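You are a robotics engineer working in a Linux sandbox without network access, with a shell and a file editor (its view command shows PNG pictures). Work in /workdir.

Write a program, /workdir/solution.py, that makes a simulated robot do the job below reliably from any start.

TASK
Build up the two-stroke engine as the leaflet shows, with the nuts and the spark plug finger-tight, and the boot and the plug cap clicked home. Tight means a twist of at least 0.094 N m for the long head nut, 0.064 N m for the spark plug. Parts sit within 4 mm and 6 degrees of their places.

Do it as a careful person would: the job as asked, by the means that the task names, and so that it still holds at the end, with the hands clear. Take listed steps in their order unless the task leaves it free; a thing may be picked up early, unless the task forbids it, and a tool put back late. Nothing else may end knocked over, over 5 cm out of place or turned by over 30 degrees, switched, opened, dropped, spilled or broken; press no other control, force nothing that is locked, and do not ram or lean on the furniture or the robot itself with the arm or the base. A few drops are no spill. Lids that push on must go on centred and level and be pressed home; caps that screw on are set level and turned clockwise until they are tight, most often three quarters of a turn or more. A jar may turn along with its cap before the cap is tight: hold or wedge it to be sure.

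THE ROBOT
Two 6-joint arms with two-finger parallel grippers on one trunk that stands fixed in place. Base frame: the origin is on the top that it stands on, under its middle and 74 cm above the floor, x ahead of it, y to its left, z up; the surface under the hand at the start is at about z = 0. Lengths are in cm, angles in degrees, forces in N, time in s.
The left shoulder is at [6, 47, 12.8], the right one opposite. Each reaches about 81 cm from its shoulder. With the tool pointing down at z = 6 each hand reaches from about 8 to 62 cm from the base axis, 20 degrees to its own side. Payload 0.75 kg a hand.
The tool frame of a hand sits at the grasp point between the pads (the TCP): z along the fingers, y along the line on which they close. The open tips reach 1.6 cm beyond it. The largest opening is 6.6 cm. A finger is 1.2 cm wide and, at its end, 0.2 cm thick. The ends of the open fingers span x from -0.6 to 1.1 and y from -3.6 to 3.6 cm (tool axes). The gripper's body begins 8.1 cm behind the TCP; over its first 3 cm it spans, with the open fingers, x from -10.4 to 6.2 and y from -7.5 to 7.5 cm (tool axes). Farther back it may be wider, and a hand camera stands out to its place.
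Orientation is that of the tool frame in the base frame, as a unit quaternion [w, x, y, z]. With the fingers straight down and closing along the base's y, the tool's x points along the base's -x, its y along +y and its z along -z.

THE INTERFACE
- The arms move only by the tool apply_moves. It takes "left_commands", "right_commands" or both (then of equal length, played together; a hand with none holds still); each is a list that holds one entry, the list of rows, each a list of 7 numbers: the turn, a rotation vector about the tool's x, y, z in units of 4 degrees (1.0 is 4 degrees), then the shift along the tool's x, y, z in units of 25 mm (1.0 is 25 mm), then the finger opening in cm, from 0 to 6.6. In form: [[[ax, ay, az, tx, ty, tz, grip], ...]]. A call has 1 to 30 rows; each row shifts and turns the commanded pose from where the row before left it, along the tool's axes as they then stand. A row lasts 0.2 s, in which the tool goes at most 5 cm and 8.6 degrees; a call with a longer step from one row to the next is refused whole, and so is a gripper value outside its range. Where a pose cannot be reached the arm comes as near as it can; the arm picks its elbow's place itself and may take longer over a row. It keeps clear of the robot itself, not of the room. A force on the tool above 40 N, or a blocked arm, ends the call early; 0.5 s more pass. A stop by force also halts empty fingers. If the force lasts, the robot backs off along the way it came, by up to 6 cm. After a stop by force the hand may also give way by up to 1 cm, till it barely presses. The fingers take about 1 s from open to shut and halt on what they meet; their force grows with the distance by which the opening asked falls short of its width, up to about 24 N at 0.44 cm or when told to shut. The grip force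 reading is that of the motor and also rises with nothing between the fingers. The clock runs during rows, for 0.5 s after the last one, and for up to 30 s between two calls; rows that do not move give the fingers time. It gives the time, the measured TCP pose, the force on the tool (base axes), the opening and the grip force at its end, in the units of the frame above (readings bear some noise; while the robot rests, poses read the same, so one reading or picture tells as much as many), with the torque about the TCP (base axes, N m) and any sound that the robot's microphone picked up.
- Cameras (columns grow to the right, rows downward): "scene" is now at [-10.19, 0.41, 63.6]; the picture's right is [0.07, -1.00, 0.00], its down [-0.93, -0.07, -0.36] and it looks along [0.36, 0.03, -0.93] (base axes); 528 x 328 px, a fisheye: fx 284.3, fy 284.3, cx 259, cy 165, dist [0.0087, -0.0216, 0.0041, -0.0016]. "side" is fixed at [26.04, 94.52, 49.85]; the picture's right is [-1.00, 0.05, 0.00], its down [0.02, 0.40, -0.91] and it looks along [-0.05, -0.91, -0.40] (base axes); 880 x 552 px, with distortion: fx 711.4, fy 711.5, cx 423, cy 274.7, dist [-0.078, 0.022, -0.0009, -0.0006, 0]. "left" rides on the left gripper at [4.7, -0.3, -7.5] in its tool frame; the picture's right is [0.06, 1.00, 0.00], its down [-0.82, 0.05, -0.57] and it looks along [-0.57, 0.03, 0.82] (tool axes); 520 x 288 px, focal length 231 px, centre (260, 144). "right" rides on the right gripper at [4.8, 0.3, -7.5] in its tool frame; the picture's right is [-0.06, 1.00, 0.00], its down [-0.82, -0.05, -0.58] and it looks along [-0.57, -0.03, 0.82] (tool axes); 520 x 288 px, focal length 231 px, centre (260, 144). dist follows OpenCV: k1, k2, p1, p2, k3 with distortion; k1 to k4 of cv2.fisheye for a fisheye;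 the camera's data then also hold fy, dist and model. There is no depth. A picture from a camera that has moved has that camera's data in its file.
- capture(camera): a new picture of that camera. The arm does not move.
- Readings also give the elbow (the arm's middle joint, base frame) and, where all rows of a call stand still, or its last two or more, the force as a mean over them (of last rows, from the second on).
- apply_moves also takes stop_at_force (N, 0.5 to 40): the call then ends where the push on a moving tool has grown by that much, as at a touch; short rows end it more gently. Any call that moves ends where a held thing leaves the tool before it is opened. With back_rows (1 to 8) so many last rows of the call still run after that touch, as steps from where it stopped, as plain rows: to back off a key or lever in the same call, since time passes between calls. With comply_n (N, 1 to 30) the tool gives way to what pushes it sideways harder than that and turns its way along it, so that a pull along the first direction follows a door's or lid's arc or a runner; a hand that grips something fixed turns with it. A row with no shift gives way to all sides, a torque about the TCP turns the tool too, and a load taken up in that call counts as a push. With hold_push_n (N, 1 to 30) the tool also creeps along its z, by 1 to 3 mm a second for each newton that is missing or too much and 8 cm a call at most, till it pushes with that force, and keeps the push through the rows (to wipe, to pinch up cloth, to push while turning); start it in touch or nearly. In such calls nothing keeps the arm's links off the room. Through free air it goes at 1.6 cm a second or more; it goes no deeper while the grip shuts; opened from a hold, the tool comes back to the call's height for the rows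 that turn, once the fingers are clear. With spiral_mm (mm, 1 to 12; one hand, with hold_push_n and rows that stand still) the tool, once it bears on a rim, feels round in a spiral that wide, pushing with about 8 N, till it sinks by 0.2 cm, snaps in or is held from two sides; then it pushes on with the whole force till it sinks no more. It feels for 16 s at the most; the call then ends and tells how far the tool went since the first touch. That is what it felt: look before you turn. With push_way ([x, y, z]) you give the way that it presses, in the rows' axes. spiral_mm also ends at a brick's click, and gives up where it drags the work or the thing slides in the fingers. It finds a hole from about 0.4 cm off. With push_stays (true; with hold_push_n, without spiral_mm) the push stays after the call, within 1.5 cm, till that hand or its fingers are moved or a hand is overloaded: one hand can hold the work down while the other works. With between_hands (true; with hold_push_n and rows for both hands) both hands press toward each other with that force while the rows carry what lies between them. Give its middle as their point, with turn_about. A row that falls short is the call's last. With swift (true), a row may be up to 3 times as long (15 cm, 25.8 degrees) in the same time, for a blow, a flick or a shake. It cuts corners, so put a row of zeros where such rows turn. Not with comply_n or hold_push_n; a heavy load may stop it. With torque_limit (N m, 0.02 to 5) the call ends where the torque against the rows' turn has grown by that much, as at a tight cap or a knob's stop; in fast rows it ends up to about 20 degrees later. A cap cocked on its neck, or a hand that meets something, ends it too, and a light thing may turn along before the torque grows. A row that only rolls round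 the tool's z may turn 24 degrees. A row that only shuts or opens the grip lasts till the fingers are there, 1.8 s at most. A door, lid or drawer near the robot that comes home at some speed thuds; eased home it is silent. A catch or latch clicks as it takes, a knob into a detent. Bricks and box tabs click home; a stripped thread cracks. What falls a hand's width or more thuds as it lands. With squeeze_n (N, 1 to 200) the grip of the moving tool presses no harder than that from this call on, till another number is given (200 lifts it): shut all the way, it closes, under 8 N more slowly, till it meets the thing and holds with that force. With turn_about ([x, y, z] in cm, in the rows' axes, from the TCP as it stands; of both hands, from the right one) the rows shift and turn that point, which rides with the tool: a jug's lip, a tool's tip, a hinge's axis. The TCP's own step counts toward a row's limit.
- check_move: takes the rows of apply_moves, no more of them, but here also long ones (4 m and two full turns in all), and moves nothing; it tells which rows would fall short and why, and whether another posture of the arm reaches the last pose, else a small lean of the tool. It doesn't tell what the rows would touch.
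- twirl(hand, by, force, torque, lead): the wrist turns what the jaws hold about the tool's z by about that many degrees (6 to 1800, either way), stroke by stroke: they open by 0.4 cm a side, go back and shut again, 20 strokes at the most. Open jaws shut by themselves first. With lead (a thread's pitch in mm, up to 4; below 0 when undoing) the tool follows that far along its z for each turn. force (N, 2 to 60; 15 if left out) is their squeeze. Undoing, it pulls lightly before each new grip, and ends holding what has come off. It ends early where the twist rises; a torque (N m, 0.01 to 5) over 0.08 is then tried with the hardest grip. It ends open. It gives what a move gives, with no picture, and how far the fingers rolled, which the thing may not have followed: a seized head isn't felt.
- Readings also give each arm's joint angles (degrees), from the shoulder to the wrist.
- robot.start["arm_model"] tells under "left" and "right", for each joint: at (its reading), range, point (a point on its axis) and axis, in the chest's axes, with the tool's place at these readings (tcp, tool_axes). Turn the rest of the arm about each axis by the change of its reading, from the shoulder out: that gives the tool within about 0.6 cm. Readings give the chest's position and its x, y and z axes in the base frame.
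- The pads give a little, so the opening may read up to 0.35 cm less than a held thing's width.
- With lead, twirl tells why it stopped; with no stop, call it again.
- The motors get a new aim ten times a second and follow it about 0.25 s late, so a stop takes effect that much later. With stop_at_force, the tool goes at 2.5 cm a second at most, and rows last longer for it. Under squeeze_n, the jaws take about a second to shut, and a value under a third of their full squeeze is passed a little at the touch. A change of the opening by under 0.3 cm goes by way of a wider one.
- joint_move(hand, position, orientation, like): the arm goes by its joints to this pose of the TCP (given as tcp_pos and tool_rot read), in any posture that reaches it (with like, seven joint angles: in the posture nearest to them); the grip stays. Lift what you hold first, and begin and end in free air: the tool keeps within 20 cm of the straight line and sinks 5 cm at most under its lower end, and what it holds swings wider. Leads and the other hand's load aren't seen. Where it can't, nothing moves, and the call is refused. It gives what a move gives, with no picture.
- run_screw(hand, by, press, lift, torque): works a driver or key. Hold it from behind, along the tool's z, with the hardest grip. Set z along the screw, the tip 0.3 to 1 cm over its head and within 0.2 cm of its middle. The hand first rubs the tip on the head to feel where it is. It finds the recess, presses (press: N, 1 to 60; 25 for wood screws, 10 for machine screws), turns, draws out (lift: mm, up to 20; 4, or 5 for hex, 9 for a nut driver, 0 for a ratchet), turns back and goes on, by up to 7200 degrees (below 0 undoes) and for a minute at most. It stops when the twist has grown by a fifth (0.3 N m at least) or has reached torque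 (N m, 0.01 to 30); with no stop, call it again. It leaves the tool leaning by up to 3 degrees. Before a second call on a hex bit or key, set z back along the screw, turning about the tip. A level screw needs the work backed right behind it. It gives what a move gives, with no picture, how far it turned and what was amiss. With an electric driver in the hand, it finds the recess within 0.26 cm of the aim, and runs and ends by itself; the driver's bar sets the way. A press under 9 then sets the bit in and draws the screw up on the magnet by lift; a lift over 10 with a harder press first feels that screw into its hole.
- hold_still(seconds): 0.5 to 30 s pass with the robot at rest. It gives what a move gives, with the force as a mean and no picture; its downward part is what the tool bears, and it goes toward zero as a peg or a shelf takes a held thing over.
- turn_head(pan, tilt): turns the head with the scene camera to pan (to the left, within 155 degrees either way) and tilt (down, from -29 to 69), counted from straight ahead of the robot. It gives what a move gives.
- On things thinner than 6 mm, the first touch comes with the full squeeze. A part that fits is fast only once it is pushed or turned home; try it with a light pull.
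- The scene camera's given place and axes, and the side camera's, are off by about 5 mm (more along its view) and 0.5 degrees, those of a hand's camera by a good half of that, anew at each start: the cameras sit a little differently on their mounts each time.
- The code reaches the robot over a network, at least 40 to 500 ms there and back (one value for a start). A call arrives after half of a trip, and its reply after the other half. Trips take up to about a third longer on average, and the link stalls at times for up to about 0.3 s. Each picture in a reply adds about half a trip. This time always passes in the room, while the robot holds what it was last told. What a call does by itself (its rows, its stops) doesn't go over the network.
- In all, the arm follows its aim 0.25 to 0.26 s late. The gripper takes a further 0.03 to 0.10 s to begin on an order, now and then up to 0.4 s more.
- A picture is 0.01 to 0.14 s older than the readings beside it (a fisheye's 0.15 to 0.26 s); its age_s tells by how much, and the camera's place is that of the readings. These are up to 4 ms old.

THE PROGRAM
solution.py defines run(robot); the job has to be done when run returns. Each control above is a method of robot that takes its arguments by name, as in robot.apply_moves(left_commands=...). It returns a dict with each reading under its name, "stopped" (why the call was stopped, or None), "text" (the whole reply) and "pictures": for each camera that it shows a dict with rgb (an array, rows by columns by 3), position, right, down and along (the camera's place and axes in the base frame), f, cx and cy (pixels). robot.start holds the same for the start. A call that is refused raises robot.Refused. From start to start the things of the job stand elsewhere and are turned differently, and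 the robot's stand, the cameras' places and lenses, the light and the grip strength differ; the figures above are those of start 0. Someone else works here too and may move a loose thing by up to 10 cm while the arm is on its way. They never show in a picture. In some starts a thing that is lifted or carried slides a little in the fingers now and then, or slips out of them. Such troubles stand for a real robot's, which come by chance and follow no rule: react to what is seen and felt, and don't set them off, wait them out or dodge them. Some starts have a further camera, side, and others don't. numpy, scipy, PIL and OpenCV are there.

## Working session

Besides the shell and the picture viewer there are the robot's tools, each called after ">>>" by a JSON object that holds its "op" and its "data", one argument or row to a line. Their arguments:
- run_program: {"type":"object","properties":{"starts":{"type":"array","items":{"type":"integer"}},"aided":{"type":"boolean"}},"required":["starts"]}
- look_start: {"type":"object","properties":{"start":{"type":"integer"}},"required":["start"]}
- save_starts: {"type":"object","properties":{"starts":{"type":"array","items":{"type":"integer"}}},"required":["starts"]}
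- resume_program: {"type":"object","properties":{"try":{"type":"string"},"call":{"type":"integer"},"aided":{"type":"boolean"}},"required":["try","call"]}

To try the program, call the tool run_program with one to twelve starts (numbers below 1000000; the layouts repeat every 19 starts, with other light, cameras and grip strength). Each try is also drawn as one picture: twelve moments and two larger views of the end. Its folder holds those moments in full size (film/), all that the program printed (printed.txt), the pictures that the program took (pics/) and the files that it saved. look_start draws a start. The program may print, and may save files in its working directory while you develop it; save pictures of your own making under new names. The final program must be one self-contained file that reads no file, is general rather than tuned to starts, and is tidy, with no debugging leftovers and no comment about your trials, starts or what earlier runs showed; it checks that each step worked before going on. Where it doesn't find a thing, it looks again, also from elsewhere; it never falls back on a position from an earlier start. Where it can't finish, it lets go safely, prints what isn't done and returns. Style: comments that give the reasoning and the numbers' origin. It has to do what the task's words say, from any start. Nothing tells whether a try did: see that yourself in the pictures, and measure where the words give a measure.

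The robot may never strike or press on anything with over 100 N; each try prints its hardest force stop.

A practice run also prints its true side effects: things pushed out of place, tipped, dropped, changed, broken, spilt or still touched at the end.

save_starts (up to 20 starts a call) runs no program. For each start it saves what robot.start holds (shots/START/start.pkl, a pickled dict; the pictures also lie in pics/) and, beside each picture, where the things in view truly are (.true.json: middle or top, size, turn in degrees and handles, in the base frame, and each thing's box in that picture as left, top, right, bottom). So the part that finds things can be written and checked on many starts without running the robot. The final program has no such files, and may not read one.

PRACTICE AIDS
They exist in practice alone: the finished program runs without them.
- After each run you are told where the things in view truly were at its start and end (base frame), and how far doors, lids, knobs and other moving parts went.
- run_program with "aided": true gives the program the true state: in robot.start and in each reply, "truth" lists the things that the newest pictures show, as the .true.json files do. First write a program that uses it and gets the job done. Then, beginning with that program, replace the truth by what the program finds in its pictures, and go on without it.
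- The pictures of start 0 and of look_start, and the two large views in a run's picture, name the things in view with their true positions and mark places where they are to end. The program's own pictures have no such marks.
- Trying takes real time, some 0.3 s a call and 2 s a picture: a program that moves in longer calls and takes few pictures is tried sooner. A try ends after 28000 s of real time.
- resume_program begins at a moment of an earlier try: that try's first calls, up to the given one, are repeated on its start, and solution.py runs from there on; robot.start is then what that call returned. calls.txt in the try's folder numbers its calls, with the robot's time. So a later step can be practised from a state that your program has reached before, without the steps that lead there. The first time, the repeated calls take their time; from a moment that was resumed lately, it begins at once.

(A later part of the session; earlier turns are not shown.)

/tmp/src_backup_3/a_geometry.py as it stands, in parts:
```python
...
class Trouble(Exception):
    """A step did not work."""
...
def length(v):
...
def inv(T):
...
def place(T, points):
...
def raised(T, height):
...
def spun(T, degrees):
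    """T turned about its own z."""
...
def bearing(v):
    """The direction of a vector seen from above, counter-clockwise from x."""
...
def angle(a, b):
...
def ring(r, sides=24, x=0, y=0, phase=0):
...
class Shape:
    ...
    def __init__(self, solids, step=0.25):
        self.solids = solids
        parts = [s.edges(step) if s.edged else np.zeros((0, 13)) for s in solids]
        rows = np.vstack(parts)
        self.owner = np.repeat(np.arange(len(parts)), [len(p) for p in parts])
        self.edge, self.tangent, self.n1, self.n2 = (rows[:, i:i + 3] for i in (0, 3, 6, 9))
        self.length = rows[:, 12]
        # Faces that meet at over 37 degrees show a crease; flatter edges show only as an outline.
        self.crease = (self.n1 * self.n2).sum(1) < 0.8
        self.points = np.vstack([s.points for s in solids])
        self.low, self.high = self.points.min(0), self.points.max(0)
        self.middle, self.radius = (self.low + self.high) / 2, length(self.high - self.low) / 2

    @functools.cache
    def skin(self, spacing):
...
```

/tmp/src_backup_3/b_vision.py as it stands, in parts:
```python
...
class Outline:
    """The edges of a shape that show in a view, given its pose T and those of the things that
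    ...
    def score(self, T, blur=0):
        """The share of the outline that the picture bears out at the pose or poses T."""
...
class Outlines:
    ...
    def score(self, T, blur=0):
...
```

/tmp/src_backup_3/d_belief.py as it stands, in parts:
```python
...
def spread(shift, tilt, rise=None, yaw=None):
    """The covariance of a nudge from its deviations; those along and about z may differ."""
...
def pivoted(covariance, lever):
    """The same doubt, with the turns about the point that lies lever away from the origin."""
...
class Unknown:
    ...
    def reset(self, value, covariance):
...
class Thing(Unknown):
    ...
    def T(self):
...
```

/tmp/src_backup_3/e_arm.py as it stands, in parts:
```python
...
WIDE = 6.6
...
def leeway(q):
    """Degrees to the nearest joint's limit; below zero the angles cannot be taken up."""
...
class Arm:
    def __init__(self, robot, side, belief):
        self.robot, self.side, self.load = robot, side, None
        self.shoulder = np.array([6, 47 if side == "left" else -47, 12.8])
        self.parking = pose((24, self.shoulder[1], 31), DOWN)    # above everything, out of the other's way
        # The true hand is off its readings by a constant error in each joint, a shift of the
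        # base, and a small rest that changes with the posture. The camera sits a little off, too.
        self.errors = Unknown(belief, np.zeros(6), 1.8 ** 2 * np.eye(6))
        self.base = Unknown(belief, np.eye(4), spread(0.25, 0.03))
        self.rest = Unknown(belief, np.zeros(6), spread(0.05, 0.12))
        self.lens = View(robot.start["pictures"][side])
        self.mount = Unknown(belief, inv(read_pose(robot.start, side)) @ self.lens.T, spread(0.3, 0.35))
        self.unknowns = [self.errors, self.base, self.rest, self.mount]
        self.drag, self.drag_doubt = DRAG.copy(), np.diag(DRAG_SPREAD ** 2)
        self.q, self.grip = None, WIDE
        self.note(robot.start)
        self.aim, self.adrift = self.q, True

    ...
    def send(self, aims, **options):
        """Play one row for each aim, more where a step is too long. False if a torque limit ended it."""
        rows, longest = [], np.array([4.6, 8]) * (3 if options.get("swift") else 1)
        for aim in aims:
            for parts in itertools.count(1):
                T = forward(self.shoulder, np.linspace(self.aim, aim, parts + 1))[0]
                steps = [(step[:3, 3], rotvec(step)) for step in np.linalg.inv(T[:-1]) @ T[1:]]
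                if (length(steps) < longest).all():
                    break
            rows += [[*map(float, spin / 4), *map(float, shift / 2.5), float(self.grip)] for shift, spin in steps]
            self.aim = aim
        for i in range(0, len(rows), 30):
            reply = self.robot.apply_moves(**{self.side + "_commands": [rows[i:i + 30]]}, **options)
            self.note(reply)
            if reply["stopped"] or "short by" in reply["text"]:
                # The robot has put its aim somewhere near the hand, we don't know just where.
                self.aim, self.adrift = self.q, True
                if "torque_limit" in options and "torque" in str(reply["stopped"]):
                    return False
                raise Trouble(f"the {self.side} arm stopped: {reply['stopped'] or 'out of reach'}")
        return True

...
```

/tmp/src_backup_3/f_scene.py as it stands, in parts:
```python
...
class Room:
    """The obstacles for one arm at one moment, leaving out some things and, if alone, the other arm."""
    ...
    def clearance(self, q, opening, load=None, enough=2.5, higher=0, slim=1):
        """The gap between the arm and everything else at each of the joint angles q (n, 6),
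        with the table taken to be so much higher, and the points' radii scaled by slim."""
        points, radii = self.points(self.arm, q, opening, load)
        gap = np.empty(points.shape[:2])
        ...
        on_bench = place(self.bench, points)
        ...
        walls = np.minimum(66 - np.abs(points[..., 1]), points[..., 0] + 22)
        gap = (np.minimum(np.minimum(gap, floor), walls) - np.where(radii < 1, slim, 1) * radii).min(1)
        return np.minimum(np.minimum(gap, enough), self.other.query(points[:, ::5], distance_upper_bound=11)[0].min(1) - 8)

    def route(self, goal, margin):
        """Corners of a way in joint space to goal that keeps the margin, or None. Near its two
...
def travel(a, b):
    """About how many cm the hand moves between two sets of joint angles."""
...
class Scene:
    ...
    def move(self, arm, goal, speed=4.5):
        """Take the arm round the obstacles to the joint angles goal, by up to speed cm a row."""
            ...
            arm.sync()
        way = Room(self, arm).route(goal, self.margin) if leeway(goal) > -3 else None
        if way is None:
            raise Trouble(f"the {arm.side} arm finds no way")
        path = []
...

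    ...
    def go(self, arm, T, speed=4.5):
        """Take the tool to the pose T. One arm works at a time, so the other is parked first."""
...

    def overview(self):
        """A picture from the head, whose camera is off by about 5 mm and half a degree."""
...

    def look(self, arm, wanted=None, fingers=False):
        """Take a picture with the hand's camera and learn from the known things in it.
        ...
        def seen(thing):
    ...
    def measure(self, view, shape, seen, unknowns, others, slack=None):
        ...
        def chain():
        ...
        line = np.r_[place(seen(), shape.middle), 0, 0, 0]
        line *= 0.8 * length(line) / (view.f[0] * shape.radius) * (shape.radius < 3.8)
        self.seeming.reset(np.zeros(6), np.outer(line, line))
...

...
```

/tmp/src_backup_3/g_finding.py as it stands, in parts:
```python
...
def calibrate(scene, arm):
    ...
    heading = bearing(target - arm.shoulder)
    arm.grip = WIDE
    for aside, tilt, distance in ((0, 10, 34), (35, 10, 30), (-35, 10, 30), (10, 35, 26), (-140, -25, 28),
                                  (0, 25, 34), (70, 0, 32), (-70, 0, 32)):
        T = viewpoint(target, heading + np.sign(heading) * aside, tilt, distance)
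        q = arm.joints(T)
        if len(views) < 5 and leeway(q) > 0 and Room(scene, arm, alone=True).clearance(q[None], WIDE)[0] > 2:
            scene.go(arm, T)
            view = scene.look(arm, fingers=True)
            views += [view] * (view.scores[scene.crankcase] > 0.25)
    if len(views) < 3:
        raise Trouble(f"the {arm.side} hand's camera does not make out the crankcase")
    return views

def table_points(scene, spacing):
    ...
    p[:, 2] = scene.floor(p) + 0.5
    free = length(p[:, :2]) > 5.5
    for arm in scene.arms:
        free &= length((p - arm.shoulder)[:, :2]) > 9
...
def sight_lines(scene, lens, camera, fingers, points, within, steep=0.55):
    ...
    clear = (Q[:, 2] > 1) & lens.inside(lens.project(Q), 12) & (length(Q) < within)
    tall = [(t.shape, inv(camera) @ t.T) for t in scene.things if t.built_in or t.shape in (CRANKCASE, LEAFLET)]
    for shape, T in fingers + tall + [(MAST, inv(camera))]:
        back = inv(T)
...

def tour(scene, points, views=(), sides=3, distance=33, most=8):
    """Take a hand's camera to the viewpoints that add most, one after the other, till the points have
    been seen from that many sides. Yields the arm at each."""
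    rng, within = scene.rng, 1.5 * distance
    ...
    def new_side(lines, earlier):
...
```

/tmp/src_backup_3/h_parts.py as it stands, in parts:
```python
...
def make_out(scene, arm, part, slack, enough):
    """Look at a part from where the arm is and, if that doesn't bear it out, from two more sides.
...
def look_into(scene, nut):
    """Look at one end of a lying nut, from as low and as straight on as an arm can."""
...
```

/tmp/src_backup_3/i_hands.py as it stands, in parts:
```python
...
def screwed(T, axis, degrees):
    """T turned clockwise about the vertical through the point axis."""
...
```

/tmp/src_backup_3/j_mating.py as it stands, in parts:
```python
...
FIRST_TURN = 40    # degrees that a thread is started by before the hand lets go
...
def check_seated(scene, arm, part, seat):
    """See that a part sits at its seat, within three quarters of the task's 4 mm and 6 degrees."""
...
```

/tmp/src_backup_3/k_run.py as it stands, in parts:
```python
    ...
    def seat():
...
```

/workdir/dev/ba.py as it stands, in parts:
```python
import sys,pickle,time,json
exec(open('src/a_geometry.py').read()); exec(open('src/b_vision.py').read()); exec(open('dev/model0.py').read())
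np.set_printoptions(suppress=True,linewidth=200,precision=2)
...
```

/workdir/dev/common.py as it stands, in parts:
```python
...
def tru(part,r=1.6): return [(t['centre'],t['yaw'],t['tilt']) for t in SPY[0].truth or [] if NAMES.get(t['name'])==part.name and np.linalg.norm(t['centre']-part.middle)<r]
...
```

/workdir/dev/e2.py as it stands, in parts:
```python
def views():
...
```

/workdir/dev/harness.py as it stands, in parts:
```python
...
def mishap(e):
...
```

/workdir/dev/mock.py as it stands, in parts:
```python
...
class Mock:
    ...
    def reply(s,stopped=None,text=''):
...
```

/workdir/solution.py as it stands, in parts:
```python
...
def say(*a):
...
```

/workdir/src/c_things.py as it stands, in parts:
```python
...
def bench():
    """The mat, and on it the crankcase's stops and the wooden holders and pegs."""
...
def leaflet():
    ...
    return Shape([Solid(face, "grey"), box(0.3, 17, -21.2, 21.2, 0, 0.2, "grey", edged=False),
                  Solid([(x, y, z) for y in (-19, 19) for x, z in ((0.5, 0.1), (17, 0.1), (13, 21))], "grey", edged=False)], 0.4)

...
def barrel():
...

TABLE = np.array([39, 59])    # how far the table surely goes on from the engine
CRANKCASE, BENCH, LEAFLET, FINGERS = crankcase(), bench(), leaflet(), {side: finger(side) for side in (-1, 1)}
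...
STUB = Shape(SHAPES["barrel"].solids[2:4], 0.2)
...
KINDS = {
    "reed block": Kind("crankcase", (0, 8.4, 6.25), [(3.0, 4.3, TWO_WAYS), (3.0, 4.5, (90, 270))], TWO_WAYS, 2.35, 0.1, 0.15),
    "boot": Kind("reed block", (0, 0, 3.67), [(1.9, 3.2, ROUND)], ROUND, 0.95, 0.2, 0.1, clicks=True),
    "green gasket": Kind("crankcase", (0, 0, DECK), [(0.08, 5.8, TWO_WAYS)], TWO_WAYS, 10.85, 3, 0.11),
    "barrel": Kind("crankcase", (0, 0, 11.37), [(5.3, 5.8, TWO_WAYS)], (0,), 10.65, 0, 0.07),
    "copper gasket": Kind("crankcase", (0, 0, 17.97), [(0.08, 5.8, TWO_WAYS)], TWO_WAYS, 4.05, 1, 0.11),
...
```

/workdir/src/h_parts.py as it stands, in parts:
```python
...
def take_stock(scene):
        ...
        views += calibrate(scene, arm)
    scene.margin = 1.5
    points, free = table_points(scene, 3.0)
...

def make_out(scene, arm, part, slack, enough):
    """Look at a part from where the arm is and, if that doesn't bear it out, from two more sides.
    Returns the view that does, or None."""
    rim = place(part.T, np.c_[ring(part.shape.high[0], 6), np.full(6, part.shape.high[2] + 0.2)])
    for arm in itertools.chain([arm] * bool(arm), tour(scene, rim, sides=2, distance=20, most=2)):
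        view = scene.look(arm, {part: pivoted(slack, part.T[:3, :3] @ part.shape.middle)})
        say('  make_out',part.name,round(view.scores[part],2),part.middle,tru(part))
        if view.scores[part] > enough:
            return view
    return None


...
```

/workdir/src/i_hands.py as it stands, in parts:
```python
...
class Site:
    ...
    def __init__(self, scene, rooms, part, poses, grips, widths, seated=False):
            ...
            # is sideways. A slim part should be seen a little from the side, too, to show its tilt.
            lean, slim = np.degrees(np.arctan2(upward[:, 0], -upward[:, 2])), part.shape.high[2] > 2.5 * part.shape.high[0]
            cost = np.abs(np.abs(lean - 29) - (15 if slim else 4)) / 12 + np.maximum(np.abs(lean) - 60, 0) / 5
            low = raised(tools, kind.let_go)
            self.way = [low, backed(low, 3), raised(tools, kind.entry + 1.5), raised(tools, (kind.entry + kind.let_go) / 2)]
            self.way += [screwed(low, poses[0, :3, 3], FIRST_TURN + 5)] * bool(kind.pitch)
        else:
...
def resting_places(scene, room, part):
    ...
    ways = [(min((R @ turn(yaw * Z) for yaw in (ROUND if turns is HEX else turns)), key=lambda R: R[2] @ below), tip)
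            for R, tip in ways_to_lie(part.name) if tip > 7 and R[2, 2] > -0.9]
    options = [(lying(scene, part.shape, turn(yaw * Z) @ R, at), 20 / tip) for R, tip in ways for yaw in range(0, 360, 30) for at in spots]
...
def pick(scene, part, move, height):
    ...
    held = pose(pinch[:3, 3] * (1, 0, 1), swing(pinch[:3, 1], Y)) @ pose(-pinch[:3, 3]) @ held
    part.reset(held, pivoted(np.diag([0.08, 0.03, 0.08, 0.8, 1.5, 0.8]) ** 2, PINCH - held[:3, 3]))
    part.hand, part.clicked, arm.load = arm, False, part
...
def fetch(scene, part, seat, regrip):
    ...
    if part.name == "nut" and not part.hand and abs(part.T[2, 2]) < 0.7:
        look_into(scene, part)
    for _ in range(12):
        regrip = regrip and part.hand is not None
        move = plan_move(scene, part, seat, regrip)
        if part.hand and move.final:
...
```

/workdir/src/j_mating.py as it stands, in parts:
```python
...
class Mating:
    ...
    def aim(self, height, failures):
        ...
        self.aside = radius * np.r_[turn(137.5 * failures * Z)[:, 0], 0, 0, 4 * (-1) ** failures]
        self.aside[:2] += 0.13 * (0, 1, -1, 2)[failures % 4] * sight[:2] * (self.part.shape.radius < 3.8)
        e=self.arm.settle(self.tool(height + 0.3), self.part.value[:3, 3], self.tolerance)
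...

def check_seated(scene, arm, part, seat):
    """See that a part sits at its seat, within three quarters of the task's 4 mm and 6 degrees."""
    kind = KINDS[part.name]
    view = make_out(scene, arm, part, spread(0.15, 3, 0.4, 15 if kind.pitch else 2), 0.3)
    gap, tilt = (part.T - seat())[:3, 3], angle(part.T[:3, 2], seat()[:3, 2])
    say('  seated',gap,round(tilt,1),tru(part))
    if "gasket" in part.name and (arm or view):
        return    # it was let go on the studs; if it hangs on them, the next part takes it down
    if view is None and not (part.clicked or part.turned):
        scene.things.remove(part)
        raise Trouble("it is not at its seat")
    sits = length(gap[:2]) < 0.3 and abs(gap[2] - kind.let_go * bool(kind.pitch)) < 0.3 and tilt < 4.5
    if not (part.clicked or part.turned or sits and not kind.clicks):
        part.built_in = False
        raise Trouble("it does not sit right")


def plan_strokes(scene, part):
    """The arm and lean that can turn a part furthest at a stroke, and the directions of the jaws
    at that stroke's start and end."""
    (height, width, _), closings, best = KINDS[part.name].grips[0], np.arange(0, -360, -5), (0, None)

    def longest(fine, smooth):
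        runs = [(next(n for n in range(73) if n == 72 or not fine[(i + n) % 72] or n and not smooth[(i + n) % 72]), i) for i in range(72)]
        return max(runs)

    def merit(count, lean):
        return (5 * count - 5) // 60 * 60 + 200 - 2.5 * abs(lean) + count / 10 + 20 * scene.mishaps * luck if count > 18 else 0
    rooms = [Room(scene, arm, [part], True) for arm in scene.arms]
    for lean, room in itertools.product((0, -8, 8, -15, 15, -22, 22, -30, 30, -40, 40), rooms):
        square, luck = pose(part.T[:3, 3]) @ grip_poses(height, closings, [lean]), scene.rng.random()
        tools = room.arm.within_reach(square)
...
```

```bash
cd /workdir; cp -r src /tmp/src_backup_4; python - <<'EOF'
import re
def sub(f,a,b,n=1):
    p='src/'+f; s=open(p).read(); assert s.count(a)>=1,(f,a); assert n!=1 or s.count(a)==1,(f,a,s.count(a)); open(p,'w').write(s.replace(a,b))
# 1 self collision, barred aims
sub('e_arm.py',"        self.q, self.grip = None, WIDE\n","        self.q, self.grip, self.barred = None, WIDE, []    # barred: aims that the robot would not take up\n")
sub('e_arm.py',"""                    return False
                raise Trouble(f"the {self.side} arm stopped""","""                    return False
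                self.barred += [aims[-1]] * ("short by" in reply["text"])
                raise Trouble(f"the {self.side} arm stopped""")
sub('f_scene.py',"""        gap = (np.minimum(np.minimum(gap, floor), walls) - np.where(radii < 1, slim, 1) * radii).min(1)
        return""","""        # The robot itself keeps a hand about 8 cm off its own shoulder and the column below.
        column = points - self.arm.shoulder
        column[..., 2] = np.maximum(column[..., 2], 0)
        column = np.where(radii < 1, length(column) - 8.2, np.inf)
        gap = (np.min([gap, floor, walls, column], 0) - np.where(radii < 1, slim, 1) * radii).min(1)
        gap = np.min([gap] + [travel(q, aim) - 4 for aim in self.arm.barred], 0)
        return""")
# 3 margins
sub('f_scene.py',"""        way = Room(self, arm).route(goal, self.margin) if leeway(goal) > -3 else None
        if way is None:""","""        room = Room(self, arm)
        way = leeway(goal) > -3 and (room.route(goal, self.margin) or room.route(goal, 0.6 * self.margin))
        if not way:""")
sub('h_parts.py',"scene.margin = 1.5","scene.margin = 2.5")
sub('f_scene.py',"""    def overview(self):""","""    def try_look(self, arm, T, wanted=None, fingers=False):
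        """Go to T with open jaws and look. None if the arm does not get there: another place may do."""
        try:
            arm.grip = WIDE
            self.go(arm, T)
        except Trouble as trouble:
            print(f"looking round: {trouble}")
            mishap(trouble)
            return None
        return self.look(arm, wanted, fingers)

    def overview(self):""")
sub('f_scene.py',"(shape.radius < 3.8)","(shape.radius < SMALL)")
sub('j_mating.py',"(self.part.shape.radius < 3.8)","(self.part.shape.radius < SMALL)")
sub('j_mating.py',"0.13 * (0, 1, -1, 2)[failures % 4]","0.13 * (0, 1, -1, 2, -2, 0, 3, -3)[failures % 8]")
sub('c_things.py',"TABLE = np.array([39, 59])    # how far the table surely goes on from the engine","TABLE = np.array([33, 59])    # how far the table surely goes on from the engine\nSMALL = 4.1    # the radius of a shape up to which its size in a picture tells little of its distance")
sub('c_things.py',"for y in (-19, 19) for x, z","for y in (-21, 21) for x, z")
# 2 tours survive
sub('g_finding.py',"""    arm.grip = WIDE
    for aside, tilt""","""    for aside, tilt""")
sub('g_finding.py',"""            scene.go(arm, T)
            view = scene.look(arm, fingers=True)
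            views += [view] * (view.scores[scene.crankcase] > 0.25)""","""            view = scene.try_look(arm, T, fingers=True)
            views += [view] if view and view.scores[scene.crankcase] > 0.25 else []""")
sub('g_finding.py',"    free = length(p[:, :2]) > 5.5\n","    free = (length(p[:, :2]) > 5.5) & (p[:, 0] < scene.bench.T[0, 3] + TABLE[0] - 2)\n")
sub('g_finding.py',"if t.built_in or t.shape in (CRANKCASE, LEAFLET)]","if t.built_in or t.shape in (CRANKCASE, LEAFLET)\n            or t.name == \"barrel\" and not t.hand]")
sub('g_finding.py','''def tour(scene, points, views=(), sides=3, distance=33, most=8):
    """Take a hand's camera to the viewpoints that add most, one after the other, till the points have
    been seen from that many sides. Yields the arm at each."""''','''def tour(scene, points, views=(), sides=3, distance=33, most=8, wanted=None):
    """Take a hand's camera to the viewpoints that add most to the views, one after the other, till
    the points have been seen from that many sides. Yields the view from each."""''')
sub('g_finding.py',"""        arm.grip = WIDE
        scene.go(arm, T)
        yield arm
        count = count + new_side(lines, seen)
        seen.append(lines)


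def survey(scene, points, views, sides=3, distance=33, most=8):
    \"\"\"The views, and as many more as it takes to see the points well.\"\"\"
    return views + [scene.look(arm) for arm in tour(scene, points, views, sides, distance, most)]
""","""        view = scene.try_look(arm, T, wanted)
        if view:
            yield view
            count = count + new_side(lines, seen)
            seen.append(lines)


def survey(scene, points, views, sides=3, distance=33, most=8):
    \"\"\"The views, and as many more as it takes to see the points well.\"\"\"
    return views + list(tour(scene, points, views, sides, distance, most))
""")
sub('h_parts.py','''def make_out(scene, arm, part, slack, enough):
    """Look at a part from where the arm is and, if that doesn't bear it out, from two more sides.
    Returns the view that does, or None."""
    rim = place(part.T, np.c_[ring(part.shape.high[0], 6), np.full(6, part.shape.high[2] + 0.2)])
    for arm in itertools.chain([arm] * bool(arm), tour(scene, rim, sides=2, distance=20, most=2)):
        view = scene.look(arm, {part: pivoted(slack, part.T[:3, :3] @ part.shape.middle)})
        say('  make_out',part.name,round(view.scores[part],2),part.middle,tru(part))
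        if view.scores[part] > enough:
            return view
    return None
''','''def make_out(scene, arm, part, slack, enough, earlier=()):
    """Look at a part from where the arm is and, if that doesn't bear it out, from two more sides
    than in the earlier views. Returns the view that does, or None."""
    rim = np.c_[ring(part.shape.high[0], 6), np.zeros(6)] + part.middle
    rim[:, 2] = place(part.T, part.shape.points)[:, 2].max() + 0.2
    wanted = {part: pivoted(slack, part.T[:3, :3] @ part.shape.middle)}
    for view in itertools.chain([scene.look(arm, wanted)] if arm else [], tour(scene, rim, earlier, 2 + len(earlier), 20, 2, wanted)):
        say('  make_out',part.name,round(view.scores[part],2),part.middle,tru(part))
        if view.scores[part] > enough:
            return view
    return None


def find_stub(scene, barrel):
    """But for its exhaust stub the barrel looks the same turned half round. Look at the end where the
    stub should be and, failing that, at the other one, and leave the barrel's pose as fits best."""
    scores = []
    for _ in range(2):
        scores.append(0)
        for view in tour(scene, place(barrel.T, [(x, -7, z) for x, z in ring(1, 6, 0, 2.3)]), (), 2, 22, 2, {barrel: None}):
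            C = inv(view.T)
            outline = Outline(view, STUB, C @ barrel.T, view.fingers + [(t.shape, C @ t.T) for t in scene.things])
            scores[-1] = max(scores[-1], outline.score(C @ barrel.T, 0.7) * (outline.weight.sum() > 60))
            say('  stub',scores,outline.weight.sum(),bearing(barrel.T[:,0]),tru(barrel))
            # Where the stub is, a third to a half of its outline shows; the bare end gives under a fifth.
            if scores[-1] > 0.28:
                return
        barrel.value = spun(barrel.T, 180)
    barrel.value = spun(barrel.T, 180 * (scores[1] > scores[0]))
''')
sub('h_parts.py',"""            arm.grip = WIDE
            scene.go(arm, T)
            view = scene.look(arm, {nut: pivoted(spread(0.3, 3, 0.1, 8), nut.T[:3, :3] @ nut.shape.middle)})
            say('  look_into',view.scores[nut],nut.middle,nut.T[:3,2],tru(nut))
            if view.scores[nut] > 0.25:""","""            view = scene.try_look(arm, T, {nut: pivoted(spread(0.3, 3, 0.1, 8), nut.T[:3, :3] @ nut.shape.middle)})
            say('  look_into',view and view.scores[nut],nut.middle,nut.T[:3,2],tru(nut))
            if view and view.scores[nut] > 0.25:""")
sub('i_hands.py',"""        look_into(scene, part)
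""","""        look_into(scene, part)
    if part.name == "barrel" and not part.hand:
        find_stub(scene, part)
""")
# 5 reed quarter turn
sub('i_hands.py',"""    part.reset(held, pivoted(np.diag([0.08""","""    if part.name == "reed block" and abs(part.T[2, 2]) > 0.9 and (arm.width > 4.39) != (move.width > 4.39):
        # Standing, it hides its wedge, and only the flange's sides of 4.3 and 4.5 cm tell which way it runs.
        say('  quarter turn')
        held = spun(held, 90)
    part.reset(held, pivoted(np.diag([0.08""")
# 7 plug
sub('a_geometry.py',"length(self.high - self.low) / 2\n","length(self.high - self.low) / 2\n        self.slim = self.high[2] > 2.5 * self.high[0]\n")
sub('i_hands.py',"""            lean, slim = np.degrees(np.arctan2(upward[:, 0], -upward[:, 2])), part.shape.high[2] > 2.5 * part.shape.high[0]
            cost = np.abs(np.abs(lean - 29) - (15 if slim else 4)) / 12 + np.maximum(np.abs(lean) - 60, 0) / 5
""","""            lean = np.degrees(np.arctan2(upward[:, 0], -upward[:, 2]))
            cost = np.abs(np.abs(lean - 29) - (15 if part.shape.slim else 4)) / 12
            cost += (np.maximum(np.abs(lean) - 60, 0) + np.maximum(np.abs(lean - 29) - 50, 0)) / 5
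""")
sub('i_hands.py',"            self.way += [screwed(low, poses[0, :3, 3], FIRST_TURN + 5)] * bool(kind.pitch)","            self.way += [screwed(low, poses[0, :3, 3], share * FIRST_TURN) for share in (0.4, 0.75, 1.1) if kind.pitch]")
sub('i_hands.py',"if tip > 7 and R[2, 2] > -0.9]","if (tip > 7 or part.shape.slim and abs(R[2, 2]) < 0.2) and R[2, 2] > -0.9]")
# 6 check_seated
s=open('src/j_mating.py').read(); i=s.index('def check_seated'); j=s.index('def plan_strokes')
s=s[:i]+'''def check_seated(scene, arm, part, seat):
    """See that a part sits at its seat, within three quarters of the task's 4 mm and 6 degrees."""
    kind = KINDS[part.name]
    slack, over = spread(0.15, 3, 0.4, 15 if kind.pitch else 2), kind.let_go * bool(kind.pitch)

    def sits():
        # It cannot be below its seat; if it seems so, its distance is misjudged.
        part.value = raised(part.T, max((seat() - part.T)[2, 3], 0))
        gap = inv(seat()) @ part.T
        askew = min(abs((bearing(gap[:, 0]) - yaw + 180) % 360 - 180) for yaw in kind.turns) * (len(kind.turns) < 3)
        say('  seated',gap[:3,3],round(angle(gap[:3,2],Z),1),round(askew,1),tru(part))
        return length(gap[:2, 3]) < 0.3 and gap[2, 3] < over + 0.3 and max(angle(gap[:3, 2], Z), askew) < 4.5
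    view = make_out(scene, arm, part, slack, 0.3)
    if "gasket" in part.name and (arm or view):
        return    # it was let go on the studs; if it hangs on them, the next part takes it down
    if part.clicked or part.turned:
        sits()
        return    # the click or the thread is the better proof
    if view is None:
        scene.things.remove(part)
        raise Trouble("it is not at its seat")
    if part.name == "barrel":
        find_stub(scene, part)
    if not sits():
        make_out(scene, None, part, slack, 0.3, [view])    # one view can mislead
    if kind.clicks or not sits():
        part.built_in = False
        raise Trouble("it does not sit right")


'''+s[j:]
open('src/j_mating.py','w').write(s)
EOF
grep -n "tour(" src/*.py; sed -n 1,200p dev/mock.py
```

```text
src/g_finding.py:85:def tour(scene, points, views=(), sides=3, distance=33, most=8):
src/g_finding.py:118:    return views + [scene.look(arm) for arm in tour(scene, points, views, sides, distance, most)]
src/h_parts.py:264:    for arm in itertools.chain([arm] * bool(arm), tour(scene, rim, sides=2, distance=20, most=2)):
# offline stand-in for the robot: sticky joints, rule-based contacts, ray-cast pictures
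TRUE={'green base gasket':'green gasket','copper head gasket':'copper gasket','finned cylinder barrel':'barrel','cylinder head':'head','thick head washer':'washer','reed valve block':'reed block','long head nut':'nut','spark plug':'spark plug','red plug cap':'plug cap','rubber inlet boot':'boot'}
LEAF=list(zip([20.16,20.75,20.25,19.45,20.32,18.5,19.6,20.15,19.71,20.87,20.88,19.99,19.39,20.32,20.62,20.6,20.2,19.55,21.18],[-3.62,-1.67,-6.31,-4.3,0.01,7.27,-0.85,-2.06,-4.44,-2.21,-0.5,-8.46,2.89,-0.02,-2.01,3.53,-0.02,-1.57,-2.39]))
COL={'grey':(135,135,132),'blue':(60,75,110),'mat':(62,100,88),'wood':(175,135,80),'green':(50,110,70),'copper':(170,95,55),'brass':(175,140,50),'red':(170,35,30),'black':(35,35,35),'white':(215,212,205),'steel':(150,150,150)}
class MockRefused(Exception): pass
class Obj:
    def __init__(s,name,shape,T): s.name,s.shape,s.T,s.hand,s.seat,s.turned,s.click=name,shape,T,None,None,0,False
def true_poses(n):
    import json,glob
    T={}
    for f in glob.glob(f'/workdir/shots/{n}/pics/*.true.json'):
        for t in json.load(open(f))['things']: T[t['name'],tuple(t['centre'])]=t
    T=list(T.values()); g=[t for t in T if t['name'].startswith('green')][0]['centre']; E=pose((g[0]+6,g[1]-30,0)); out=[]
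    for i in range(4): out.append(('washer',E@pose((-7.5,-17.5-5*i,1.8))))
    for t in T:
        if t['name'] in TRUE and 'washer' not in t['name']:
            k=TRUE[t['name']]; sh=SHAPES[k]; best=None; c=np.array(t['centre'])
            for az in ([0] if t['tilt']<2 else range(0,360,90 if t['tilt']>40 else 10)):
                R=turn((t['yaw']+90)*Z)@turn(t['tilt']*(turn(az*Z)@X))
                P=pose(c,R)@pose(-sh.middle); p=place(P,sh.skin(.4)); b=place(inv(E),p); on=((b[:,:2]>MAT_LOW[:2])&(b[:,:2]<MAT_HIGH[:2])).all(1)
                low=(p[:,2]-.9*on).min() if 'gasket' not in k else 0
                if best is None or abs(low)<abs(best[0]): best=(low,P)
            out.append((k,pose(-best[0]*Z)@best[1]))
    while sum(k=='nut' for k,_ in out)<4: out.append(('nut',pose((20.0,15.7,.9))))
    return E,out
class Mock:
    Refused=MockRefused
    def __init__(s,n,seed=0,render=True):
        s.n=n; s.rng=rng=np.random.default_rng(seed*100+n); s.render=render; s.clock=0; s.calls=0; s.pics=0; s.events=[]; s.hooks=[]
        st=pickle.load(open(f'/workdir/shots/{n}/start.pkl','rb')); s.st=st; s.E,parts=true_poses(n)
        s.fixed=[Obj('bench',BENCH,s.E),Obj('crankcase',CRANKCASE,s.E),Obj('leaflet',LEAFLET,s.E@pose((*LEAF[n],0))),Obj('mast',MAST,np.eye(4))]+[Obj('base',ARM_BASE,pose((6,y,0))) for y in(47,-47)]
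        s.parts=[Obj(k,SHAPES[k],T) for k,T in parts]; s.A={}; s.head=st['head pan, tilt']; s.camerr=np.r_[rng.normal(size=3)*.4,rng.normal(size=3)*.4]
        for side in('left','right'):
            q=np.delete(st[side+'_joint angles'],2)*((-1,1,1,-1,1,-1) if side=='left' else 1); sh=np.array([6,47 if side=='left' else -47,12.8])
            nominal=inv(read_pose(st,side))@View(st['pictures'][side]).T
            s.A[side]=dict(q=q,sh=sh,aim=pose(forward(sh,q)[0][:3,3]+.8*Z,DOWN),err=rng.normal(size=6)*1.3,nominal=nominal,mount=nudged(nominal,np.r_[rng.normal(size=3)*.2,rng.normal(size=3)*.25]),w=6.6,held=None,fr=DRAG[10:]*rng.uniform(.8,1.2,6),g=DRAG[:4]*rng.uniform(.8,1.2,4),tq=np.zeros(3),F=np.zeros(3),gf=0)
        s.slide=0; s.slip=0; s.start=s.reply(); s.start['pictures']={k:s.picture(k) for k in('scene','left','right')}
    def tool(s,side,q=None): a=s.A[side]; return forward(a['sh'],(a['q'] if q is None else q)+a['err'])[0]
    def reply(s,stopped=None,text=''):
        r=dict(stopped=stopped,text=text,clock=round(s.clock,1),pictures={}); r['head pan, tilt']=s.head; s.calls+=1
        for side,a in s.A.items():
            T=forward(a['sh'],a['q'])[0]; x,y,z,w=Rotation.from_matrix(T[:3,:3]).as_quat()
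            r.update({side+'_tcp_pos':T[:3,3].round(2).tolist(),side+'_tool_rot':np.round([w,x,y,z],3).tolist(),side+'_wrist_force':(a['F']+s.rng.normal(size=3)*3).tolist(),side+'_ft_torque':(a['tq']+s.rng.normal(size=3)*.02).tolist(),side+'_grip_width':round(a['w'],2),side+'_grasp_force':a['gf'],side+'_joint angles':np.insert(a['q']*((-1,1,1,-1,1,-1) if side=='left' else 1),2,0).round(1).tolist()})
        for h in s.hooks: h(s)
        return r
    def note(s,t):
        if not s.events or s.events[-1][1]!=t: s.events.append((s.calls,t)); print(f'      MOCK[{s.calls}]',t,flush=True)
    def seats(s,o):
        done={p.name:p for p in s.parts if p.seat is not None}; E=s.E; k=o.name
        if k=='reed block': return [(E@pose(np.array(INLET)-2.47*Z),2.5,.17)]
        if k=='boot': return [(done['reed block'].T@pose(3.85*Z),.95,.17)] if 'reed block' in done else []
        if k=='washer': return [(E@pose((*p,20.95)),1.1,.11) for p in STUDS]
        if k=='nut': return [(E@pose((*p,21.25)),.8,.13) for p in STUDS]
        if k=='spark plug': return [(done['head'].T@pose(1.63*Z),1.17,.14)] if 'head' in done else []
        if k=='plug cap': return [(done['spark plug'].T@pose(2.88*Z),3.8,.15)] if 'spark plug' in done else []
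        z={'green gasket':11.2,'barrel':11.37,'copper gasket':17.97,'head':18.14}[k]; return [(E@pose(z*Z),STUD_TOP-z,.15)]
    def floor(s,o,T):
        p=place(T,o.shape.skin(.5)); b=place(inv(s.E),p); on=((b[:,:2]>MAT_LOW[:2])&(b[:,:2]<MAT_HIGH[:2])).all(1); return (p[:,2]-.9*on).min()
    def contact(s,o,T,push):
        """the pose that the held part is stopped at"""
        for seat,entry,play in s.seats(o):
            d=T[:3,3]-seat[:3,3]; lat=np.linalg.norm(d[:2])
            if o.seat is not None and np.linalg.norm(o.seat[:3,3]-seat[:3,3])<.5 or lat<1 and -1<d[2]<entry and T[2,2]>.9:
                if d[2]>=entry and not o.turned>25 and not o.click: o.seat=None; return T
                if o.seat is None and lat>play: return pose((entry-d[2])*Z)@T
                o.seat=seat; low=0
                if o.name in THREAD: low=max(0,THREAD[o.name][0]-o.turned/360*THREAD[o.name][1])
                if o.name in('boot','plug cap') and not o.click:
                    low=.25
                    if d[2]<-.05: o.click=True; low=0; s.sound='snap'
                z=low if o.click or o.turned>25 else max(d[2],low)
                return pose(seat[:3,3]+z*Z+np.r_[d[:2]*min(1,.05/max(lat,1e-6)),0],T[:3,:3])
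        return pose(max(0,-s.floor(o,T))*Z)@T
    def pinched(s,side):
        F=inv(s.tool(side)); best=None
        for o in s.parts:
            if np.linalg.norm(place(F@o.T,o.shape.middle)-PINCH)<o.shape.radius+1:
                p=place(F@o.T,o.shape.skin(.12)); p=p[(p[:,2]<1.6)&(p[:,2]>-.5)&(p[:,0]>-.11-.36*(1.6-p[:,2]))&(p[:,0]<.87+.197*(1.6-p[:,2]))&(abs(p[:,1])<s.A[side]['w']/2+.15)]
                if len(p)>3:
                    e=.1*(1.6-p[:,2]); hi,lo=(p[:,1]-e).max(),(p[:,1]+e).min()
                    if hi-lo>.15 and(best is None or hi-lo>best[1]): best=(o,hi-lo,(hi+lo)/2)
        return best
    def drop(s,o):
        if o.seat is not None:
            if o.name not in THREAD and(o.click or o.name not in('boot','plug cap')): o.T=pose(o.seat[:3,3],swing(o.T[:3,2],Z)@o.T[:3,:3])
            else: o.T=pose(np.r_[o.seat[:2,3],o.T[2,3]],swing(o.T[:3,2],Z)@o.T[:3,:3])
            return
        h=s.floor(o,o.T); N=ConvexHull(o.shape.points).equations[:,:3]@o.T[:3,:3].T; n=N[np.argmin(N[:,2])]; c=place(o.T,o.shape.middle)
        o.T=pose(c,swing(n,-Z))@pose(-c)@o.T; o.T=pose(-s.floor(o,o.T)*Z)@o.T
        s.note(f'{o.name} let go {h:.2f} over the floor, rocks {angle(n,-Z):.0f} deg')
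    def jaws(s,side,g):
        a=s.A[side]; o=a['held']
        if o is not None and g>a['w']: a['held']=o.hand=None; a['gf']=0; s.drop(o) if not any(b['held'] is o for b in s.A.values()) else None
        elif o is not None: return
        p=s.pinched(side) if g<a['w'] else None
        if p and p[1]>g:
            o=p[0]; F=s.tool(side)
            if o.seat is None: o.T=pose(-F[:3,1]*p[2])@o.T
            if abs(p[2])>.35: s.note(f'{o.name} shoved {p[2]:.2f} by the jaws')
            a.update(held=o,rel=inv(F)@o.T,w=p[1]-.04,gf=26); o.hand=side
        else: a['w']=g; a['gf']=0
    def servo(s,side):
        a=s.A[side]; qa=inverse(a['sh'],a['aim']); q=a['q']
        if np.abs(forward(a['sh'],qa)[0]-a['aim']).max()>.05 or (qa<(-175,-104,2,-175,-105,-175)).any() or (qa>(175,70,178,175,126,175)).any(): return False
        if np.abs(qa-q).max()>45: s.note('JOINT JUMP %s'%(qa-q).round())
        fake=Par(); fake.shoulder=a['sh']; fake.drag_terms=lambda q,w:Arm.drag_terms(fake,q,w); fake.jacobian=lambda q,p:Arm.jacobian(fake,q,p); fake.drag=np.r_[a['g'],np.zeros(12)]; fake.load=None
        o=a['held']; e=qa-Arm.lead(fake,q,push=np.r_[0,0,WEIGHTS.get(o.name,.1) if o else 0,0,0,0])-q
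        q=q+(np.abs(e)>a['fr']*1.05)*(e-np.sign(e)*a['fr']+s.rng.normal(size=6)*.05); a['F']=np.zeros(3); a['tq']=np.zeros(3)
        if o is not None:
            T=s.tool(side,q)@a['rel']; seat0,click0=o.seat,o.click; T2=s.contact(o,T,0); dz=(T2-T)[2,3]
            if abs(dz)>.02 and o.click==click0:
                J=Arm.jacobian(fake,q,a['rel'][:3,3]); dq=J[2]/STIFFNESS; q=q+dq*dz/(J[2]@dq); o.seat=seat0
                T=s.tool(side,q)@a['rel']; T2=s.contact(o,pose(-dz*Z)@T,0); a['F']=10*dz*Z
                if abs(dz)>2.2: s.note(f'{o.name} PRESSED {dz:.1f}')
            if o.name in THREAD and o.seat is not None and T2[2,3]-o.seat[2,3]<THREAD[o.name][0]+.08:
                dz=-rotvec(T2[:3,:3]@o.T[:3,:3].T)[2]; full=THREAD[o.name][0]/THREAD[o.name][1]*360; over=max(0,o.turned+dz-full); o.turned=min(o.turned+dz,full)
                if over:
                    T2=pose(T2[:3,3],turn(min(over,1.2)*Z)@T2[:3,:3]); a['tq']=-Z*-min(over,1.2)*.3; s.tight=True
                    a['rel']=a['rel']@pose(R=turn(max(0,over-1.2)*Z)); T=s.tool(side,q)@a['rel']; T2=pose(T2[:3,3],o.T[:3,:3])
            d=offset(T2,T)
            if np.abs(d).max()>1e-3:
                a['F']=d[:3]*10
                if np.linalg.norm(d[:3])>1.6: s.note(f'{o.name} PRESSED {d[:3].round(1)}')
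                q=inverse(a['sh'],T2@inv(a['rel']))-a['err']
            o.T=T2
        a['q']=q; return True
    def touch(s,side):
        a=s.A[side]; T=s.tool(side); f=FINGER_POINTS+(0,a['w']/2,0,0); L=np.vstack([BODY_POINTS,f,f*(1,-1,1,1)])[:,:3]; P=place(T,L); o=a['held']; groups=[('hand',P)]
        if o is not None and o.seat is None and not any(np.linalg.norm((o.T-x[0])[:2,3])<1 for x in s.seats(o)): groups.append((o.name,place(o.T,o.shape.skin(.6))))
        for who,P in groups:
            if P[:,2].min()<-.1: s.note(f'TOUCH {side} {who} table')
            for b in s.fixed+s.parts:
                if b is o: continue
                Q=place(inv(b.T),P); Q=Q[((Q>b.shape.low)&(Q<b.shape.high)).all(1)]
                if len(Q) and any(((Q@x.planes[:,:3].T+x.planes[:,3]).max(1)<-.12).any() for x in b.shape.solids): s.note(f'TOUCH {side} {who} {b.name}')
    def apply_moves(s,left_commands=None,right_commands=None,swift=False,torque_limit=None,stop_at_force=None,squeeze_n=None,**o):
        assert not o,o
        cm={k:v[0] for k,v in(('left',left_commands),('right',right_commands)) if v}; s.sound=None; s.tight=False; k=3 if swift else 1; stopped=None; text=''
        for rows in cm.values():
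            json.dumps(rows,allow_nan=False)
            if not 1<=len(rows)<=30: raise MockRefused('rows')
            for r in rows:
                if np.linalg.norm(r[3:6])*2.5>5*k or np.linalg.norm(r[:3])*4>(24 if not swift and not np.any(np.delete(r[:6],2)) else 8.6*k) or not 0<=r[6]<=6.6: raise MockRefused(f'row too long {r}')
        for i in range(len(rows)):
            for side,rows in cm.items():
                a=s.A[side]; r=np.array(rows[i]); old=a['aim']; a['aim']=old@pose(r[3:6]*2.5,turn(r[:3]*4)); w=a['w']; s.jaws(side,r[6])
                s.clock+=.2+(abs(a['w']-w)/6.6 if not r[:6].any() else 0)
                if not s.servo(side): a['aim']=forward(a['sh'],a['q'])[0]; text='short by'; s.note('OUT OF REACH')
                s.touch(side)
                if torque_limit and s.tight: stopped='torque'; a['aim']=forward(a['sh'],a['q'])[0]
            if text or stopped: break
        s.clock+=.8
        for side in cm:
            a=s.A[side]; o=a['held']
            if o is not None and o.seat is None and s.floor(o,o.T)>2:
                if s.rng.random()<s.slide:
                    d=np.r_[s.rng.normal()*.1,0,abs(s.rng.normal())*.25]; R=turn(s.rng.normal()*2*Y); a['rel']=pose(PINCH+d,R)@pose(-PINCH)@a['rel']; o.T=s.tool(side)@a['rel']; s.note(f'{o.name} SLID {d.round(2)}')
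                if s.rng.random()<s.slip:
                    a['held']=o.hand=None; a['w']=0; s.note(f'{o.name} SLIPPED at {o.T[:3,3].round(1)}')
                    for seat,entry,play in s.seats(o):
                        if np.linalg.norm((o.T-seat)[:2,3])<.15: o.seat=seat; o.T=pose(seat[:3,3]+Z*THREAD.get(o.name,(0,))[0],o.T[:3,:3])
                    if o.seat is None:
                        p=o.T[:3,3]+s.rng.normal(size=3)*2
                        while abs(p[0]-s.E[0,3])<9+o.shape.radius and abs(p[1]-s.E[1,3])<13+o.shape.radius: p=p+s.rng.normal(size=3)*2
                        o.T=pose(p,turn(s.rng.normal(size=3)*(50 if o.shape.radius<4.5 else 5))@o.T[:3,:3])
                        for _ in range(4): s.drop(o)
        return s.reply(stopped,text+(f'\nheard: {s.sound}' if s.sound else ''))
    def joint_move(s,hand,position,orientation,like=None):
        w,x,y,z=orientation; s.A[hand]['aim']=pose(position,Rotation.from_quat([x,y,z,w]).as_matrix()); s.servo(hand); s.clock+=1.5; return s.reply()
    def hold_still(s,seconds): s.clock+=seconds; return s.reply()
    def turn_head(s,pan,tilt): s.head=[pan,tilt]; s.clock+=1.5; r=s.reply(); return r
    def capture(s,camera): s.clock+=.4; s.pics+=1; s.calls+=1; return dict(pictures={camera:s.picture(camera)},text='')
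    def picture(s,cam):
        p=dict(s.st['pictures'][cam])
        if cam=='scene':
            R=turn(s.head[0]*Z)@turn(s.head[1]*Y); T=pose(np.array([-12.3,0,60.3])+R@(-2.3,0,3)+(0,0,0),R@np.array([[0,0,1],[-1,0,0],[0,-1,0]])); T[:3,3]=s.st['pictures']['scene']['position']; true=nudged(T,s.camerr); items=[]
        else:
            a=s.A[cam]; T=forward(a['sh'],a['q'])[0]@a['nominal']; true=s.tool(cam)@a['mount']
        p.update(position=T[:3,3],right=T[:3,0],down=T[:3,1],along=T[:3,2])
        if not s.render: return p
        v=View(p); h,w=p['rgb'].shape[:2]; uv=np.stack(np.meshgrid(np.arange(w),np.arange(h)),-1).reshape(-1,2); rays=v.rays(uv+s.rng.uniform(-.3,.3,uv.shape))@true[:3,:3].T; eye=true[:3,3]
        depth=np.where(rays[:,2]<-.01,-eye[2]/np.minimum(rays[:,2],-.01),1e3); P=eye+rays*depth[:,None]; table=(abs(P[:,1]-s.E[1,3])<60)&(abs(P[:,0]-s.E[0,3])<40)
        col=np.where(table[:,None],np.array((165,128,78))*(1+.06*np.sin(P[:,:1]*7+np.sin(P[:,1:2]*.4)*2)),(110,112,100)); shade=np.ones(len(uv))
        items=[(o.shape,o.T,o.name) for o in s.fixed+s.parts if not(cam=='scene' and o.name=='mast')]+[(FINGERS[k],s.tool(side)@pose((0,k*a['w']/2,0)),'finger') for side,a in s.A.items() for k in(-1,1)]
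        for sh,T,name in items:
            B=inv(T); e=place(B,eye); c=place(T,sh.middle)-eye; dist=np.linalg.norm(c); k=np.nonzero(rays@c>np.sqrt(max(dist**2-sh.radius**2,0))-1e3*(dist<sh.radius))[0]
            if not len(k): continue
            r=rays[k]@B[:3,:3].T; d,which=sh.entry(e,r); hit=d<depth[k]; k,d,which,r=k[hit],d[hit],which[hit],r[hit]; depth[k]=d
            for j in np.unique(which):
                so=sh.solids[j]; m=which==j; Q=e+r[m]*d[m,None]; D=Q@so.planes[:,:3].T+so.planes[:,3]; N=so.planes[D.argmax(1),:3]@T[:3,:3].T
                col[k[m]]=COL[{'finger':'black','boot':'black','leaflet':'white','mast':'black','base':'black'}.get(name,so.paint)]; shade[k[m]]=np.where(D.max(1)<-.01,.35,.72+.4*N@unit(np.array([.45,.3,.8])))
        im=cv2.GaussianBlur((col*shade[:,None]).reshape(h,w,3).astype(np.float32),(0,0),.7)+s.rng.normal(size=(h,w,3))*2
        p['rgb']=im.clip(0,255).astype(np.uint8); return p
    def verdict(s):
        bad=[o.name for o in s.parts if o.seat is None or o.name in THREAD and o.turned<THREAD[o.name][0]/THREAD[o.name][1]*360-1 or o.name in('boot','plug cap') and not o.click]
        return f'layout {s.n}: '+('DONE' if not bad else 'NOT '+str(bad))+f' t={s.clock:.0f} calls={s.calls} pics={s.pics} events={[e for e in s.events if "let go" not in e[1]][:8]}'
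THREAD={'nut':(.6,.1),'spark plug':(.45,.125)}  File "<stdin>", line 24
    sub('f_scene.py',"""    def overview(self):""","""    def try_look(self, arm, T, wanted=None, fingers=False):
                                                   ^^^^^^^^^^^^^^^^^^^^^^^^^^^^^^^^^^^^^^^^^^^^^^^^^^^^^^^^^^^^^^
SyntaxError: invalid syntax. Perhaps you forgot a comma?
```

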